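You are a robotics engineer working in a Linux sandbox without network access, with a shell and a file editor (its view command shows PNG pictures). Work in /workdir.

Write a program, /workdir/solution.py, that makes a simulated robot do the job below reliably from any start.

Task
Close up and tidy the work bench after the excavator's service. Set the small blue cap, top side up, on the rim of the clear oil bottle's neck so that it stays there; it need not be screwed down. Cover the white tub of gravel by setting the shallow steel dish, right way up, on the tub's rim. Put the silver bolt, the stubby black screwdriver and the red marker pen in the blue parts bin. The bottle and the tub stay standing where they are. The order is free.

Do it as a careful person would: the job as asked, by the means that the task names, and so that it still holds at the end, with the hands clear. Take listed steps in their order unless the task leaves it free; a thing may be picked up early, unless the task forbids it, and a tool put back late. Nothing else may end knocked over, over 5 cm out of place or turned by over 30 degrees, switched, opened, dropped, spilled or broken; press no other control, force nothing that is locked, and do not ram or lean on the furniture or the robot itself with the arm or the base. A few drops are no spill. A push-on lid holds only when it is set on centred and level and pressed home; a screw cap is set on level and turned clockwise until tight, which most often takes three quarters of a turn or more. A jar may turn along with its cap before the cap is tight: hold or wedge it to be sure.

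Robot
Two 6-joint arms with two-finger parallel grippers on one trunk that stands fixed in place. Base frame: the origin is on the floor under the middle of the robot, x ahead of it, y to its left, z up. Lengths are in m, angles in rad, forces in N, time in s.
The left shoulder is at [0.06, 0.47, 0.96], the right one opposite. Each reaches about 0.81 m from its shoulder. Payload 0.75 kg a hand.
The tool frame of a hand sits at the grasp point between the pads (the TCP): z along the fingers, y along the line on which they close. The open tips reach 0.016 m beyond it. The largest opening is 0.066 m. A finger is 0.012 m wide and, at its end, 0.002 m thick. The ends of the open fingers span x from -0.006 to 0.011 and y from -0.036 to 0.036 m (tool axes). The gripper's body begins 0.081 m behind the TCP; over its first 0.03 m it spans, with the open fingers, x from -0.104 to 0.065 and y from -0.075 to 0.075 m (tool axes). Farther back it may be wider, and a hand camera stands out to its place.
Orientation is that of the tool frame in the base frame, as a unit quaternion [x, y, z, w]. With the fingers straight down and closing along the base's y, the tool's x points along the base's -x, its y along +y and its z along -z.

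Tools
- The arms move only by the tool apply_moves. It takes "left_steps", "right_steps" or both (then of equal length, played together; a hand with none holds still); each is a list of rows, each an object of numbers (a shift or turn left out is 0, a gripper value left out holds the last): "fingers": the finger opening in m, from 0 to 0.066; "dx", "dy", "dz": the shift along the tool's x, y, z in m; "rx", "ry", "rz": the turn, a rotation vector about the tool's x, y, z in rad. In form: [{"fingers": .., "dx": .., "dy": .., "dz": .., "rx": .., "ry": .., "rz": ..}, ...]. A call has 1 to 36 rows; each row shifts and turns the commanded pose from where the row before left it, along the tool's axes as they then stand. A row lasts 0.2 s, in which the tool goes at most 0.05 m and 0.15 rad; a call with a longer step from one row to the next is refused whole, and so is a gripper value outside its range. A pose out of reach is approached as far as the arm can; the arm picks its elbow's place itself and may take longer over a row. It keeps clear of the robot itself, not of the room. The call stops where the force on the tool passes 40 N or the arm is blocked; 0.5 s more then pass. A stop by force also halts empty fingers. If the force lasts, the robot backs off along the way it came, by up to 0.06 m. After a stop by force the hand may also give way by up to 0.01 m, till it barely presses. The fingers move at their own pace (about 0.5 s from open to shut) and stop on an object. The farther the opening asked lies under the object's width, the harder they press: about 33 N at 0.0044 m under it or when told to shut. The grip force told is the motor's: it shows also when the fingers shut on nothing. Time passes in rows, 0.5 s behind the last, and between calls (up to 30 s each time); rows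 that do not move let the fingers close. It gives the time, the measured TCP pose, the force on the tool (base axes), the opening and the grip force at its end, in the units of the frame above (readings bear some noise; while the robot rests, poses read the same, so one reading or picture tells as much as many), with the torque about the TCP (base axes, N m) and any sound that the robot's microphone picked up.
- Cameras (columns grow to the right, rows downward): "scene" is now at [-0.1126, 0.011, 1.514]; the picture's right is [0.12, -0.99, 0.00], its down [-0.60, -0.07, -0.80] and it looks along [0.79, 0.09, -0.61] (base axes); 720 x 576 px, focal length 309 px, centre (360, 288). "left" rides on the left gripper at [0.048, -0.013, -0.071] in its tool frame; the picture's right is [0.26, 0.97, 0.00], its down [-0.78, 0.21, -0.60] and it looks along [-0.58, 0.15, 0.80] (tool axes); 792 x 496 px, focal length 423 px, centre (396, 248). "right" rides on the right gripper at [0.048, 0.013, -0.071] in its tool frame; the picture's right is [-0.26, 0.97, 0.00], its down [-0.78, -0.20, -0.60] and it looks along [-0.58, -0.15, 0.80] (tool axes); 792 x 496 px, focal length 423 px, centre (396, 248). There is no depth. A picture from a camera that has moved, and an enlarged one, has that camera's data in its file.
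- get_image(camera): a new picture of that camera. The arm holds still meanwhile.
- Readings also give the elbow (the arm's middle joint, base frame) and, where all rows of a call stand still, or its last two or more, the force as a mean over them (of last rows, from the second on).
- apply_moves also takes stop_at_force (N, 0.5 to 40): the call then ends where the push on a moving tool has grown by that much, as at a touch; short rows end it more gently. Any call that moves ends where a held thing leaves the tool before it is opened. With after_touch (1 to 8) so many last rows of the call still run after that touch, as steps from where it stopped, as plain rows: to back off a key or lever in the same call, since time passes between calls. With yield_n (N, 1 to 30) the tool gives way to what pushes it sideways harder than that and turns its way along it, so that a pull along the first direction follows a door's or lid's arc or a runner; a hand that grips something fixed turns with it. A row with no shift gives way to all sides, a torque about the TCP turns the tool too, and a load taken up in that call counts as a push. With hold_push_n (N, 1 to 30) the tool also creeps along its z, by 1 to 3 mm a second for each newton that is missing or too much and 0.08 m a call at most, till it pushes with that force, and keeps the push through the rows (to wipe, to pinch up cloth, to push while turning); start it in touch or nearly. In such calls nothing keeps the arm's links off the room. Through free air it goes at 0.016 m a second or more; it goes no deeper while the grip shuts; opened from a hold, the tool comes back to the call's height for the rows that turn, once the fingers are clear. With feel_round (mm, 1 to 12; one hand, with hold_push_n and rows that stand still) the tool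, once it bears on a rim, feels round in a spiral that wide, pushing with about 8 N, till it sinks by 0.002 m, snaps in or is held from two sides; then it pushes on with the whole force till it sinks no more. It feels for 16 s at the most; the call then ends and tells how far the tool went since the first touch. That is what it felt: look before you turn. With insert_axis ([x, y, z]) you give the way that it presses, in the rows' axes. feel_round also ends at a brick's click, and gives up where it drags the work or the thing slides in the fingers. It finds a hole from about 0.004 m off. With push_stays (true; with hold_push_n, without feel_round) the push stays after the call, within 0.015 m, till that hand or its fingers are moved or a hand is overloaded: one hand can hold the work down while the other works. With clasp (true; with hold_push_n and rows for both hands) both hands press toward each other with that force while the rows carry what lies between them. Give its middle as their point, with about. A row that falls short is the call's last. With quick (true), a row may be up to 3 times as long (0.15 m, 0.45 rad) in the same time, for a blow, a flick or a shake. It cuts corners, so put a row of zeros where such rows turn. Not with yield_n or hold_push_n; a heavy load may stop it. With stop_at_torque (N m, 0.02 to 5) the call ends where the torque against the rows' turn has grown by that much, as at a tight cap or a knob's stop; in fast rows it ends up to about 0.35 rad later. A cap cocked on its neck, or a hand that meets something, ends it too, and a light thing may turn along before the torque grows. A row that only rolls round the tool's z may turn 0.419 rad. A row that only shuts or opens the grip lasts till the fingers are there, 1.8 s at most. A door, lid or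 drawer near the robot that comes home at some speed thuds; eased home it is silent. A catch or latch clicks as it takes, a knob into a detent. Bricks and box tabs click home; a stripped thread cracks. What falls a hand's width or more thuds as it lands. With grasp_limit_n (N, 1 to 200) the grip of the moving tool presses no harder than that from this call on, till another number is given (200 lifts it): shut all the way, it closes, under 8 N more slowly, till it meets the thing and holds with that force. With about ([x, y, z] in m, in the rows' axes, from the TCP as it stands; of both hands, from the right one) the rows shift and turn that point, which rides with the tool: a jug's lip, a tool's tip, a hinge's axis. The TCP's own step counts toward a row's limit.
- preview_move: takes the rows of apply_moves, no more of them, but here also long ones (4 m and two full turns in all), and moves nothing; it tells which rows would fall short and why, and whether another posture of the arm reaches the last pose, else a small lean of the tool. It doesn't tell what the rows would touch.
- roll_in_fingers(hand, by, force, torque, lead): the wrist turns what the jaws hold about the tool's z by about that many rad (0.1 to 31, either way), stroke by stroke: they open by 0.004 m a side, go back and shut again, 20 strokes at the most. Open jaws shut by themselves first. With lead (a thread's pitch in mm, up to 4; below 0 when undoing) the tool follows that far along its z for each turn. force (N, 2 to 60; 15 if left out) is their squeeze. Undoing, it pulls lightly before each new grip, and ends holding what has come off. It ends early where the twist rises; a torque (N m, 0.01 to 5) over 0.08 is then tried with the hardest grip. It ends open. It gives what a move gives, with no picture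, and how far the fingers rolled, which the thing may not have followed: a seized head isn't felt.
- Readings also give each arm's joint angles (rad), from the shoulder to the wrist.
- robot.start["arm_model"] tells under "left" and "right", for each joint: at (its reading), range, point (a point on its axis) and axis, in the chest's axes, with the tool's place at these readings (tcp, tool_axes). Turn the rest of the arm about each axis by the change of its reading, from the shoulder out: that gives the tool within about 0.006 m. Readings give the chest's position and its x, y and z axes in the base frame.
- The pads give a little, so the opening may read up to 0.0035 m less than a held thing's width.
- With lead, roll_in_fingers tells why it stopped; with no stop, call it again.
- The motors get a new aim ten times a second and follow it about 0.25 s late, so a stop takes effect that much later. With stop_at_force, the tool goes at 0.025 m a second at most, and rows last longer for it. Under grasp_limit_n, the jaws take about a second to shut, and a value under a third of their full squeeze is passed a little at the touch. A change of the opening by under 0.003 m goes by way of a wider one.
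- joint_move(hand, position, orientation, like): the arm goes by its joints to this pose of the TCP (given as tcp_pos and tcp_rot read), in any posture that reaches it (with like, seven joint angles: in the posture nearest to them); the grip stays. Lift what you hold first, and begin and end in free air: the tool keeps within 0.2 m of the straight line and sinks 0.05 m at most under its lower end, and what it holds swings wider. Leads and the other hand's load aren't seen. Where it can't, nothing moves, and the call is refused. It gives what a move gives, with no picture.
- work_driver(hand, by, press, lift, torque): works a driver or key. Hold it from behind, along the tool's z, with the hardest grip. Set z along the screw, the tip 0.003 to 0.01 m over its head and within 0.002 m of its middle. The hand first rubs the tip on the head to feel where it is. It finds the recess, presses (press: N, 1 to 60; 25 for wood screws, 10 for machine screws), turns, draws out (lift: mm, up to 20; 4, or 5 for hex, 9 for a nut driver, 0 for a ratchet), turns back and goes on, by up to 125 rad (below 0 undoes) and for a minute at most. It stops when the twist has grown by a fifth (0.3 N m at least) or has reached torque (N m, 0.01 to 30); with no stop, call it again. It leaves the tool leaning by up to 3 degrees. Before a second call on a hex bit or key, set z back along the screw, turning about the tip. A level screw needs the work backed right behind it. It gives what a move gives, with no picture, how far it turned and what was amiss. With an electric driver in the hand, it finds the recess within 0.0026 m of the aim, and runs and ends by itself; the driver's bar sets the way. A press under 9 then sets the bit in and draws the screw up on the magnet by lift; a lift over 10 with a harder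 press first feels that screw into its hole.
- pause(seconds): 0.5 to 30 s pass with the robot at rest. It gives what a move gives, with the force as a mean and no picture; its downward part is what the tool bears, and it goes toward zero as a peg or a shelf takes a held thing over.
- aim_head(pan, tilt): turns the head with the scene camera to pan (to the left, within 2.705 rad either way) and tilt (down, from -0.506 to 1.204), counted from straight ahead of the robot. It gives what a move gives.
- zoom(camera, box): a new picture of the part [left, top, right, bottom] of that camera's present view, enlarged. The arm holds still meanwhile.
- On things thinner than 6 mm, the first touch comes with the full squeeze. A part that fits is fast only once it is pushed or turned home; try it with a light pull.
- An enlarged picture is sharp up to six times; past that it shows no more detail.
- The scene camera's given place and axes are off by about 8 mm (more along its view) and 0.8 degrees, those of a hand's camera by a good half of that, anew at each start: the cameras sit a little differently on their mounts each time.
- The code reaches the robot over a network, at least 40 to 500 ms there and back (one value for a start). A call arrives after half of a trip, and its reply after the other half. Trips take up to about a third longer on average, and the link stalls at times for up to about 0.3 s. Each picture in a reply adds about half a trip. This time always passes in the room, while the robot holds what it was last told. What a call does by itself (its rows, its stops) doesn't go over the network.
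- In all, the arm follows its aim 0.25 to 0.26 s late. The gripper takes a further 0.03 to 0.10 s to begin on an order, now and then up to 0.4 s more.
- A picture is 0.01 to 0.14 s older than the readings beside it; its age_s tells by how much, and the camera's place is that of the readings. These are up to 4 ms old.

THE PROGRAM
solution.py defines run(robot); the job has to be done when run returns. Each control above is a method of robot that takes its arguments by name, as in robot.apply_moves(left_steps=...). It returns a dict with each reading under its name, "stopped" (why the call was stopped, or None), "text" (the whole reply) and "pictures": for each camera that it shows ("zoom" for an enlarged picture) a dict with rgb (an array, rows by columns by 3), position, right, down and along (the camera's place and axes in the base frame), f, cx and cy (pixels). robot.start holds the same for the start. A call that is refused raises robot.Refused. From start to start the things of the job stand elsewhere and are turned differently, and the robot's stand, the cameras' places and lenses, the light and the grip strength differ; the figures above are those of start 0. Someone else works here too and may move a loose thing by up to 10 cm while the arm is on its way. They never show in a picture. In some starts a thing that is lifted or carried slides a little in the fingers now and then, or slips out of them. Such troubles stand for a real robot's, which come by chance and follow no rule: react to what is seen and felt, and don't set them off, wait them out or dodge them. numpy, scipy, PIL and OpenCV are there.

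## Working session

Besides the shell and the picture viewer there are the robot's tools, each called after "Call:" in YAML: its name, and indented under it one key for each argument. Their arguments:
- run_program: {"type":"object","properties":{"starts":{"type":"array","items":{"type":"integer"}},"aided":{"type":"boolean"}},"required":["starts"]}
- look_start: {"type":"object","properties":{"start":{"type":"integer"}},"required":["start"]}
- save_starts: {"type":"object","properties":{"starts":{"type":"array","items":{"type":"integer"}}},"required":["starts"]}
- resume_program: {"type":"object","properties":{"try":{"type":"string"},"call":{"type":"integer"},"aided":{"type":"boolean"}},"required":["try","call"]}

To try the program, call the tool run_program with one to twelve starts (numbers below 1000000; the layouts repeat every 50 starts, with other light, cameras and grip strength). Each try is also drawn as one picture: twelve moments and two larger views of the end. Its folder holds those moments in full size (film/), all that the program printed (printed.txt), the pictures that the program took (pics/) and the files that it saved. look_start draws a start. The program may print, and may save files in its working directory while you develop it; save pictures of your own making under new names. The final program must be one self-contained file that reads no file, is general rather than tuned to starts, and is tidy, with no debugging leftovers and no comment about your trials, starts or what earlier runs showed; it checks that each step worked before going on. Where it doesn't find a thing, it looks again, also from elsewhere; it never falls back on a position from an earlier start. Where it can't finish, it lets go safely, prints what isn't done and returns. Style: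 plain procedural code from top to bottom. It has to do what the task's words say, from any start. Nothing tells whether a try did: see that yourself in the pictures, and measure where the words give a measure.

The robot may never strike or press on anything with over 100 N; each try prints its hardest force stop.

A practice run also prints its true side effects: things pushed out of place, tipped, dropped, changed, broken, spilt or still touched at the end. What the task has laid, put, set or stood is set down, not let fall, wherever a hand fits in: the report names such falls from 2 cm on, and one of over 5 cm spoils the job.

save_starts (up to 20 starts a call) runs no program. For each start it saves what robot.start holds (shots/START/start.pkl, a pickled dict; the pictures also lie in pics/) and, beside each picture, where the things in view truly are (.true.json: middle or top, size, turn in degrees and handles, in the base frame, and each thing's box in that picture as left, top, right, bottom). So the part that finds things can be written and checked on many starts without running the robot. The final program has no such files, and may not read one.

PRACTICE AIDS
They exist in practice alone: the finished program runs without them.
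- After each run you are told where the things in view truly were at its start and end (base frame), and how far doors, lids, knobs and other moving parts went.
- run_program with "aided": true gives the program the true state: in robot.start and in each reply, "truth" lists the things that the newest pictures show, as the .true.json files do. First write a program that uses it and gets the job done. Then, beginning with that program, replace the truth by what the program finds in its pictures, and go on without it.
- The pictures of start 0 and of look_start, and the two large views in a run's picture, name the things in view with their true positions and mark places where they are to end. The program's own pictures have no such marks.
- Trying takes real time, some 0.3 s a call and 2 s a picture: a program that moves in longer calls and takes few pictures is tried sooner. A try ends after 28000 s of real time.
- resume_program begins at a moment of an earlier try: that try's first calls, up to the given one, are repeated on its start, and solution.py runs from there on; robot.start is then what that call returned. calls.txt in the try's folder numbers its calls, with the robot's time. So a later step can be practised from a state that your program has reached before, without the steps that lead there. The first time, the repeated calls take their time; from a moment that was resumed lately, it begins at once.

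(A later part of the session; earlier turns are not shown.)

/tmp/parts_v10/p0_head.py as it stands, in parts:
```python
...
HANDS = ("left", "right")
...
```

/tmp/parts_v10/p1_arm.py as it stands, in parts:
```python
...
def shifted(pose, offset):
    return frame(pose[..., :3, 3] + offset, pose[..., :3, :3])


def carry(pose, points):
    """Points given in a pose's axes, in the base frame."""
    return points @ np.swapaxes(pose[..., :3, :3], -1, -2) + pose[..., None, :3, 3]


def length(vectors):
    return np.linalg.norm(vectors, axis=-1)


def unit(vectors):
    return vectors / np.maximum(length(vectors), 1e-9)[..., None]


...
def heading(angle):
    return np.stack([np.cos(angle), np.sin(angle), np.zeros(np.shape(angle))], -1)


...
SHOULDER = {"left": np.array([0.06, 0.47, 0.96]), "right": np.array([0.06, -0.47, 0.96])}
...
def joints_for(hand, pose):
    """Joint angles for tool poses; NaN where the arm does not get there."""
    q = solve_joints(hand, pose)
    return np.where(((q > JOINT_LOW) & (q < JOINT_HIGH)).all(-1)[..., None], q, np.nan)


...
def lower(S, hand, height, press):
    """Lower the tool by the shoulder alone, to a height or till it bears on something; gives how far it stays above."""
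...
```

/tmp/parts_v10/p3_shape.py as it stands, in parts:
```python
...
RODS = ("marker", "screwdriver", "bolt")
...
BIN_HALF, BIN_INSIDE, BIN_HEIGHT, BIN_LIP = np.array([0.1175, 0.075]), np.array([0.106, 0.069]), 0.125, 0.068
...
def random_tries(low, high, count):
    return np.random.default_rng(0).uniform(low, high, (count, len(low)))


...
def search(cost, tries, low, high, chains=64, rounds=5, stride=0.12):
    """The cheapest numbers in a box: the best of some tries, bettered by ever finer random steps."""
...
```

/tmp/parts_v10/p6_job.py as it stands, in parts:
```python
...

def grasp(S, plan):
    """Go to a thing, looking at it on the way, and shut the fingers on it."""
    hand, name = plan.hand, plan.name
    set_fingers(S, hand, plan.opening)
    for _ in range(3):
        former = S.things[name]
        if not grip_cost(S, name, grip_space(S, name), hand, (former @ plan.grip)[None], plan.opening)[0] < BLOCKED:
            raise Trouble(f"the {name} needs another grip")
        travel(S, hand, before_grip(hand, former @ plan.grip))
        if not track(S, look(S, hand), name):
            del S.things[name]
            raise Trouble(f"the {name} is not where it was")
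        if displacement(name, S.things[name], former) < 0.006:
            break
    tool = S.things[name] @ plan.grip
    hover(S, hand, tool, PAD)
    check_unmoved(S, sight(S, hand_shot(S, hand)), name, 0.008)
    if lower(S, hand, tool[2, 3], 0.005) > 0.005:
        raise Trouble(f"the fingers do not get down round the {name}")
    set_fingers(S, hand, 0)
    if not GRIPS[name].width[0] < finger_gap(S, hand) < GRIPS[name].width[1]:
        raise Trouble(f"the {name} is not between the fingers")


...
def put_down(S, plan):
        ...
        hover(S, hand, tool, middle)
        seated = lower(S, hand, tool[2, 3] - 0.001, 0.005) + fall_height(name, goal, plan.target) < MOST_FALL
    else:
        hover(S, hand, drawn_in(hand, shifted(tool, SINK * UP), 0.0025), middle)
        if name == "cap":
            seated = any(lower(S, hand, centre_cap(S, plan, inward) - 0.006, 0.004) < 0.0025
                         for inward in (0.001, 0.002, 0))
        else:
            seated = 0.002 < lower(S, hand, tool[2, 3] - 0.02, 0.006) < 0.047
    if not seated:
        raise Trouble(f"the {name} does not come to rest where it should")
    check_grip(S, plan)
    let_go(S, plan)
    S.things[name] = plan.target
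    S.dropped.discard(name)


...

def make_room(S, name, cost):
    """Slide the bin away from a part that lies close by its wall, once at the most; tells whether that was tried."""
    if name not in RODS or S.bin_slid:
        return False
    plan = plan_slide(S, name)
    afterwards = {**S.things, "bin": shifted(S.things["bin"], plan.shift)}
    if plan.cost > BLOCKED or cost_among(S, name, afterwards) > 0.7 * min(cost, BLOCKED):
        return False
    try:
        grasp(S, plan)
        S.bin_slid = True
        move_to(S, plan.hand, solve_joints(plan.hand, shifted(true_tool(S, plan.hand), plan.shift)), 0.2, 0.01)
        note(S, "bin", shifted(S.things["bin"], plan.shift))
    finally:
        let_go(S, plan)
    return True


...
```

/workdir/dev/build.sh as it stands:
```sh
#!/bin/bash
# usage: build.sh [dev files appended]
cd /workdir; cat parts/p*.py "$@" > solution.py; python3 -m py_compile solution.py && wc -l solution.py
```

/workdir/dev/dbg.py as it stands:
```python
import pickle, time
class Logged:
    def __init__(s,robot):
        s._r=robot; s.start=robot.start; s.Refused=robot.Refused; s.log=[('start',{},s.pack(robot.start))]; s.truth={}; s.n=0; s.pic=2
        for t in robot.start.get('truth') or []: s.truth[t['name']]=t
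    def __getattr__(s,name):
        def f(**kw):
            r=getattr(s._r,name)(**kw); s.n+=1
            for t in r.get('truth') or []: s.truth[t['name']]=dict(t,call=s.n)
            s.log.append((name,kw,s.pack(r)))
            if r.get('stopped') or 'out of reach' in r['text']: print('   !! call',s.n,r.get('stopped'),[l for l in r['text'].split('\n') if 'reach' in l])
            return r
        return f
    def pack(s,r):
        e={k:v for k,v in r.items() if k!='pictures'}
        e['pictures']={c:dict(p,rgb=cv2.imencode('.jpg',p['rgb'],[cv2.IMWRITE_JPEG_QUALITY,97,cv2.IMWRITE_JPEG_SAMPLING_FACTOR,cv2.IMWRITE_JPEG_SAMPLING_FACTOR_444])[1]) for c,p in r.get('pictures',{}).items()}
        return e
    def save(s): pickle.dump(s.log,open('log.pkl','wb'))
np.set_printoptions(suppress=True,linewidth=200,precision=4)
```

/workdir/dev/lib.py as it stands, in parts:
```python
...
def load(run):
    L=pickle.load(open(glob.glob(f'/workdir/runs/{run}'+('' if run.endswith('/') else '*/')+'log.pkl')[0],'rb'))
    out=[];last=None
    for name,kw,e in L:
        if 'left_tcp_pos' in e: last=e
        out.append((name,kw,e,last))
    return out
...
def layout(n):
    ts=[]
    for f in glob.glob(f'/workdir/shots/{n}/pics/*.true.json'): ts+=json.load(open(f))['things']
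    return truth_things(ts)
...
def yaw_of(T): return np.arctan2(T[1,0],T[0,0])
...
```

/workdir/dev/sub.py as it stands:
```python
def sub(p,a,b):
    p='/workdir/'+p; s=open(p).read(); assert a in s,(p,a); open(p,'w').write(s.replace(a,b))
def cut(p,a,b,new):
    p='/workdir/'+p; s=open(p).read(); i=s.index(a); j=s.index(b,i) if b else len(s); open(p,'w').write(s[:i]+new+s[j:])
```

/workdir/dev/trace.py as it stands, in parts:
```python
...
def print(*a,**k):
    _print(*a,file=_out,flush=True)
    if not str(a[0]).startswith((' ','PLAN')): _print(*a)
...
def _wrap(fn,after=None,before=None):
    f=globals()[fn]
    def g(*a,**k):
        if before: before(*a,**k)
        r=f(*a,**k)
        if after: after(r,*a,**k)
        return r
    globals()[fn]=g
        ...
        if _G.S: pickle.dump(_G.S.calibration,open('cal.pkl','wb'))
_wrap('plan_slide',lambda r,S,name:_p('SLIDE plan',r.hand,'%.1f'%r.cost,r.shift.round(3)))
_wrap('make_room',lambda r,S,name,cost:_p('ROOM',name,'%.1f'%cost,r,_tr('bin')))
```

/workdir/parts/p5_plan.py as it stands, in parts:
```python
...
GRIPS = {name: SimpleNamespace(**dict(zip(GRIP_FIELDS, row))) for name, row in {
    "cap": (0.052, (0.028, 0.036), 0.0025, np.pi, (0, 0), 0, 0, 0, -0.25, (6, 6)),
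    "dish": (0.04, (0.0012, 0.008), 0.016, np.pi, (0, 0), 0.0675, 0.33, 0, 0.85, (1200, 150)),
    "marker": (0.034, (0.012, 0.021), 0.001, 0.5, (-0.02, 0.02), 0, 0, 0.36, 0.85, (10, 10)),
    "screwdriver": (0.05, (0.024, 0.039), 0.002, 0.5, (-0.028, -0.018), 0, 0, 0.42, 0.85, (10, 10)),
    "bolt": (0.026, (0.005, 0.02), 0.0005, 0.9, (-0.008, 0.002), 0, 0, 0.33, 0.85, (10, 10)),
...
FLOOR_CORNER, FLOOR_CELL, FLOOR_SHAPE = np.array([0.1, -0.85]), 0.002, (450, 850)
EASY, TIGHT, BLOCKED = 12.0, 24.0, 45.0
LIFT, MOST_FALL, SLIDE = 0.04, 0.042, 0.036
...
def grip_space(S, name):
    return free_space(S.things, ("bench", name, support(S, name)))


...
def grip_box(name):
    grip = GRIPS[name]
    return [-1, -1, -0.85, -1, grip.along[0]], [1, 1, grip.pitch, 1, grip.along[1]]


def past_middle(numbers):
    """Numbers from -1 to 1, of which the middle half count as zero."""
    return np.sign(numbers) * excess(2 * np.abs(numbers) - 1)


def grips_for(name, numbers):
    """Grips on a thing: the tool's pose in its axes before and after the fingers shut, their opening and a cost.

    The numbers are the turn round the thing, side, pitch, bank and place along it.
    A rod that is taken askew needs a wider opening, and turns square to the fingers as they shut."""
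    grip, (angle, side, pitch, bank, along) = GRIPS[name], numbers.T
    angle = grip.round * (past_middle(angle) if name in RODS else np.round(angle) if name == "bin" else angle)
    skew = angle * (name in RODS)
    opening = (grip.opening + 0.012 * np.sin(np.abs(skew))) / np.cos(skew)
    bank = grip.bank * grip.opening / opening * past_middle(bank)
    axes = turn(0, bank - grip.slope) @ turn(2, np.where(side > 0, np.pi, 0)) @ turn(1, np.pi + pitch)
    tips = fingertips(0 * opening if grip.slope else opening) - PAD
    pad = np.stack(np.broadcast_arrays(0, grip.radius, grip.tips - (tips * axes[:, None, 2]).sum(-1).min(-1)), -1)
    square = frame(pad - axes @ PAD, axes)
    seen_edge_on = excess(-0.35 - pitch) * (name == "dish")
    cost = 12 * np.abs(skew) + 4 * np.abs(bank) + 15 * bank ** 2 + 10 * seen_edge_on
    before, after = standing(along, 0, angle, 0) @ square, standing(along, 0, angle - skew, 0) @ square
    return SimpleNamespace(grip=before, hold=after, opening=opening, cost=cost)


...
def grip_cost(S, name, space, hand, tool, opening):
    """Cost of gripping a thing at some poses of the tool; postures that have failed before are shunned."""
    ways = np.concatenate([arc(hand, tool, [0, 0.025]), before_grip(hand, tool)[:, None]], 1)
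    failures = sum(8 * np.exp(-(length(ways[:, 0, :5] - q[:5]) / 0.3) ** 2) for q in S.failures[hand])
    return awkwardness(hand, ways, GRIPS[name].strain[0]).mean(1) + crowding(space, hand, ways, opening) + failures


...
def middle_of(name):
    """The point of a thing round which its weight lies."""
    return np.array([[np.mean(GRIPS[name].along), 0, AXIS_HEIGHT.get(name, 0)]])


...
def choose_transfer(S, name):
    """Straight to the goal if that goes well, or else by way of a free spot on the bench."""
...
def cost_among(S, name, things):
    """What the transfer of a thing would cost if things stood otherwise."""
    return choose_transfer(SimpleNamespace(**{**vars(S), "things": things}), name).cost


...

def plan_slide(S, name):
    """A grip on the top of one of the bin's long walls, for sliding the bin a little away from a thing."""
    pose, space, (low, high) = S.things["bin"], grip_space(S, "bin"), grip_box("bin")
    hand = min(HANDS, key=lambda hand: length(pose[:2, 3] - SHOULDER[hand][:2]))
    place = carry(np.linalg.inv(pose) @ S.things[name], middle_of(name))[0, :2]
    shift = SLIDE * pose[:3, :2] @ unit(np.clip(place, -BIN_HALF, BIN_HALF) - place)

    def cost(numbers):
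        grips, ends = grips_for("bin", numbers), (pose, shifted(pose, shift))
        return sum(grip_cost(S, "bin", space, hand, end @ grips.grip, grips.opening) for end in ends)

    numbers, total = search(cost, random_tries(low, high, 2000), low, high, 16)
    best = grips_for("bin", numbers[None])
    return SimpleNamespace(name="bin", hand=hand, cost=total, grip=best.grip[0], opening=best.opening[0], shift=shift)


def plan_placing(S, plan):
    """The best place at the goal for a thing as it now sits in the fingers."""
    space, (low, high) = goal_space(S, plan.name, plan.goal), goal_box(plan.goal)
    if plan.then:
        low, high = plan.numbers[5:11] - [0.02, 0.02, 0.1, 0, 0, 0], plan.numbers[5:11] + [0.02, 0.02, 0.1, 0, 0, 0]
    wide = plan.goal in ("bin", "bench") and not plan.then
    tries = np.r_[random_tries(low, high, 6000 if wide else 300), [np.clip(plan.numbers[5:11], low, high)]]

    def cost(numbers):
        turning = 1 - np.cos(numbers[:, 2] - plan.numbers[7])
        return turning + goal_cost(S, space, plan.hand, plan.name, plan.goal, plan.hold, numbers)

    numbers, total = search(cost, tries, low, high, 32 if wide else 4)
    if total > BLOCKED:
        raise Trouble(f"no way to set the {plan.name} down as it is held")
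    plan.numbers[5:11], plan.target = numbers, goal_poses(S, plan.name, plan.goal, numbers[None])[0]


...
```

View /workdir/view/m.png

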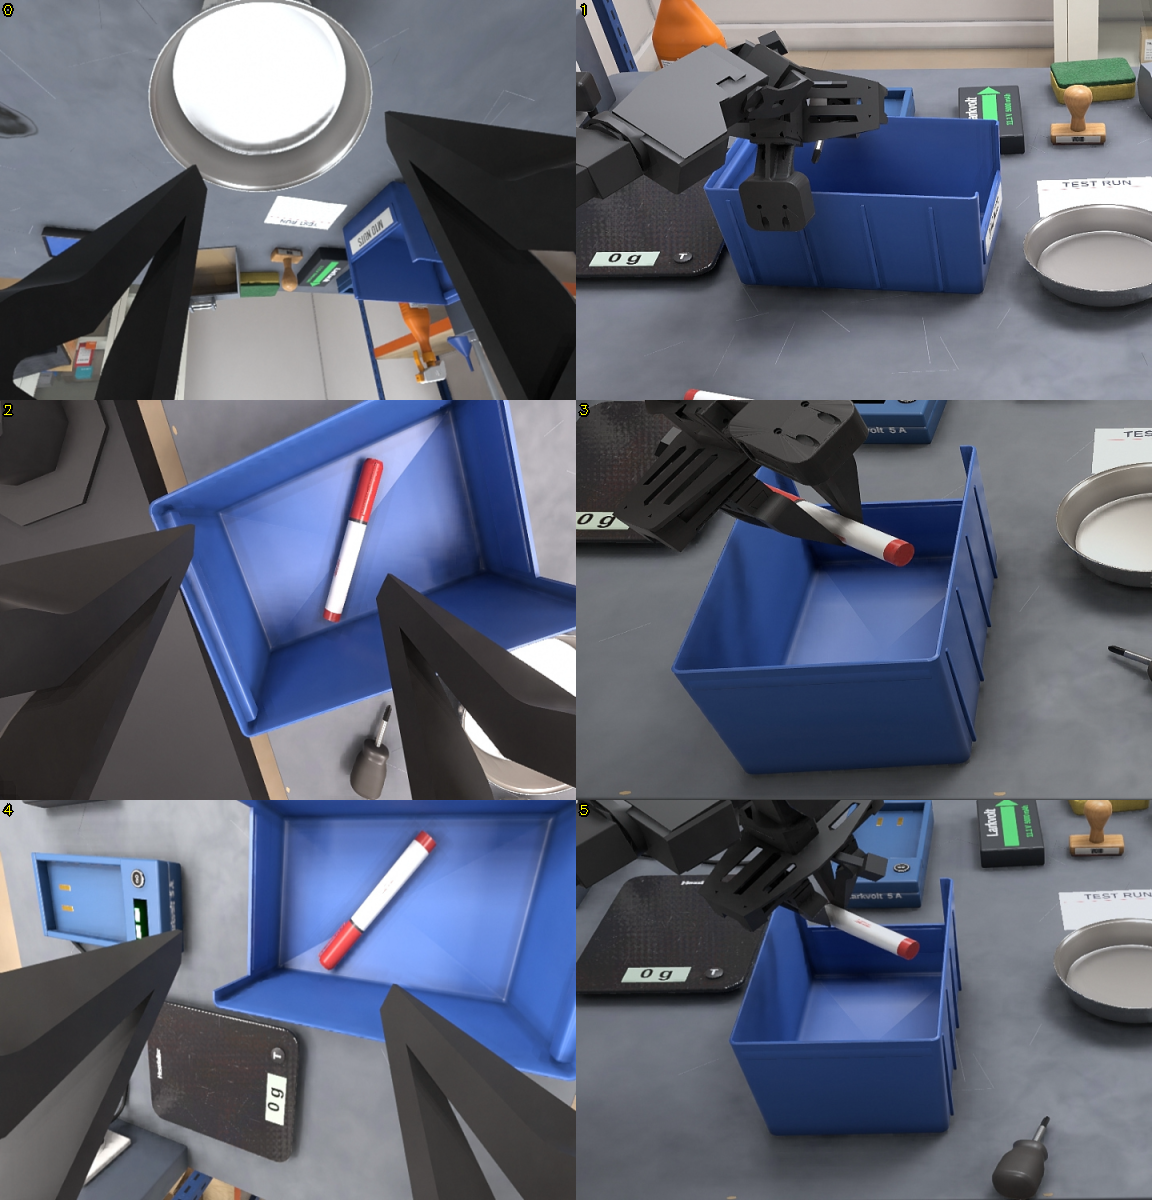

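```bash
cd /workdir && python3 - <<'E'
exec(open('/workdir/dev/sub.py').read())
P='parts/p5_plan.py'; J='parts/p6_job.py'
sub(P,'''    A rod that is taken askew needs a wider opening, and turns square to the fingers as they shut."""
    grip, (angle, side, pitch, bank, along) = GRIPS[name], numbers.T
    angle = grip.round * (past_middle(angle) if name in RODS else np.round(angle) if name == "bin" else angle)
''','''    A rod that is taken askew needs a wider opening, and turns square to the fingers as they shut.
    The bin is taken by the top of a side wall, or of the middle of its back wall."""
    grip, (angle, side, pitch, bank, along) = GRIPS[name], numbers.T
    if name == "bin":
        angle = np.round(angle + 1) / 2
        along = np.where(angle == 0.5, BIN_HALF[1] - BIN_HALF[0], along)
    angle = grip.round * (past_middle(angle) if name in RODS else angle)
''')
sub(P,'EASY, TIGHT, BLOCKED = 12.0, 24.0, 45.0','EASY, TIGHT, BLOCKED = 12.0, 21.0, 45.0')
cut(P,'def plan_slide(S, name):','def plan_placing(S, plan):','''def plan_slide(S, shift):
    """A grip on the bin for sliding it a little over the bench."""
    pose, space, (low, high) = S.things["bin"], grip_space(S, "bin"), grip_box("bin")
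    hand = min(HANDS, key=lambda hand: length(pose[:2, 3] - SHOULDER[hand][:2]))

    def cost(numbers):
        grips, ends = grips_for("bin", numbers), (pose, shifted(pose, shift))
        return sum(grip_cost(S, "bin", space, hand, end @ grips.grip, grips.opening) for end in ends)

    numbers, total = search(cost, random_tries(low, high, 2000), low, high, 16)
    best = grips_for("bin", numbers[None])
    return SimpleNamespace(name="bin", hand=hand, cost=total, grip=best.grip[0], opening=best.opening[0], shift=shift)


def choose_slide(S, name, to_beat):
    """The slide of the bin, away from a part or toward the robot, that best brings that part's cost under a mark."""
    pose, best = S.things["bin"], None
    place = carry(np.linalg.inv(pose) @ S.things[name], middle_of(name))[0, :2]
    for way in (pose[:3, :2] @ unit(np.clip(place, -BIN_HALF, BIN_HALF) - place), heading(np.pi)):
        plan = plan_slide(S, SLIDE * way)
        cost = cost_among(S, name, {**S.things, "bin": shifted(pose, plan.shift)}) if plan.cost < BLOCKED else np.inf
        if cost < to_beat:
            best, to_beat = plan, cost
    return best


''')
cut(J,'def make_room(S, name, cost):','    try:\n        grasp(S, plan)\n        S.bin_slid','''def make_room(S, name, cost):
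    """Slide the bin a little, once at the most, if that makes a part easier to put in; tells whether it was tried."""
    plan = name in RODS and not S.bin_slid and choose_slide(S, name, 0.8 * min(cost, BLOCKED))
    if not plan:
        return False
''')
sub(J,'seated = 0.002 < lower(S, hand, tool[2, 3] - 0.02, 0.006) < 0.047','seated = 0.002 < lower(S, hand, tool[2, 3] - 0.03, 0.006) < 0.057')
sub('dev/trace.py',"_wrap('plan_slide',lambda r,S,name:","_wrap('plan_slide',lambda r,S,shift:")
E
grep -n "def make_room" -A16 parts/p6_job.py; grep -n "def choose_slide" -A16 parts/p5_plan.py; cat > /tmp/f.py <<'E'
exec(open('/workdir/dev/lib.py').read())
st=pickle.load(open('/workdir/runs/030_start152/states.pkl','rb'))
S=SimpleNamespace(**pickle.loads(st[sorted(st)[0]]))
for name in RODS:
    c=choose_transfer(S,name).cost; p=choose_slide(S,name,0.8*min(c,BLOCKED))
    print(name,c,p and (p.cost,p.shift,p.grip,joints_for('left',S.things['bin']@p.grip)))
for n in range(40):
    T=layout(n)
    if 'bin' in T: print(n,T['bin'][:2,3].round(2),round(np.degrees(yaw_of(T['bin']))),'%.2f'%length(T['bin'][:2,3]-SHOULDER['left'][:2]),end=' | ')
E
python3 /tmp/f.py
```

```text
297:def make_room(S, name, cost):
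298-    """Slide the bin a little, once at the most, if that makes a part easier to put in; tells whether it was tried."""
299-    plan = name in RODS and not S.bin_slid and choose_slide(S, name, 0.8 * min(cost, BLOCKED))
300-    if not plan:
301-        return False
302-    try:
303-        grasp(S, plan)
304-        S.bin_slid = True
305-        move_to(S, plan.hand, solve_joints(plan.hand, shifted(true_tool(S, plan.hand), plan.shift)), 0.2, 0.01)
306-        note(S, "bin", shifted(S.things["bin"], plan.shift))
307-    finally:
308-        let_go(S, plan)
309-    return True
310-
311-
312-def bring(S, name, may_wait):
313-    """Get a thing to its goal; it may wait if that is hard, or easier once the others are out of the way."""
304:def choose_slide(S, name, to_beat):
305-    """The slide of the bin, away from a part or toward the robot, that best brings that part's cost under a mark."""
306-    pose, best = S.things["bin"], None
307-    place = carry(np.linalg.inv(pose) @ S.things[name], middle_of(name))[0, :2]
308-    for way in (pose[:3, :2] @ unit(np.clip(place, -BIN_HALF, BIN_HALF) - place), heading(np.pi)):
309-        plan = plan_slide(S, SLIDE * way)
310-        cost = cost_among(S, name, {**S.things, "bin": shifted(pose, plan.shift)}) if plan.cost < BLOCKED else np.inf
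311-        if cost < to_beat:
312-            best, to_beat = plan, cost
313-    return best
314-
315-
316-def plan_placing(S, plan):
317-    """The best place at the goal for a thing as it now sits in the fingers."""
318-    space, (low, high) = goal_space(S, plan.name, plan.goal), goal_box(plan.goal)
319-    if plan.then:
320-        low, high = plan.numbers[5:11] - [0.02, 0.02, 0.1, 0, 0, 0], plan.numbers[5:11] + [0.02, 0.02, 0.1, 0, 0, 0]
marker 22.88585491715582 (np.float64(1.6565043042665177), array([-0.036,  0.   ,  0.   ]), array([[-0.    , -1.    ,  0.    , -0.1135],
       [-0.8115,  0.    ,  0.5844, -0.0034],
       [-0.5844,  0.    , -0.8115,  0.118 ],
       [ 0.    ,  0.    ,  0.    ,  1.    ]]), array([-0.3114,  0.6396,  0.88  ,  0.147 ,  1.0137, -0.253 ]))
screwdriver 24.744437122128794 (np.float64(1.6565043042665177), array([-0.036,  0.   ,  0.   ]), array([[-0.    , -1.    ,  0.    , -0.1135],
       [-0.8115,  0.    ,  0.5844, -0.0034],
       [-0.5844,  0.    , -0.8115,  0.118 ],
       [ 0.    ,  0.    ,  0.    ,  1.    ]]), array([-0.3114,  0.6396,  0.88  ,  0.147 ,  1.0137, -0.253 ]))Traceback (most recent call last):
  File "/tmp/f.py", line 5, in <module>
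    c=choose_transfer(S,name).cost; p=choose_slide(S,name,0.8*min(c,BLOCKED))
                                      ~~~~~~~~~~~~^^^^^^^^^^^^^^^^^^^^^^^^^^^
  File "parts", line 1376, in choose_slide
  File "parts", line 1344, in cost_among
  File "parts", line 1337, in choose_transfer
  File "parts", line 1283, in plan_transfer
  File "parts", line 1257, in goal_space
  File "parts", line 1245, in bare_room
AttributeError: 'types.SimpleNamespace' object has no attribute 'map'
```

```bash
cd /workdir && dev/build.sh dev/dbg.py dev/trace.py
```

```text
1910 solution.py
```

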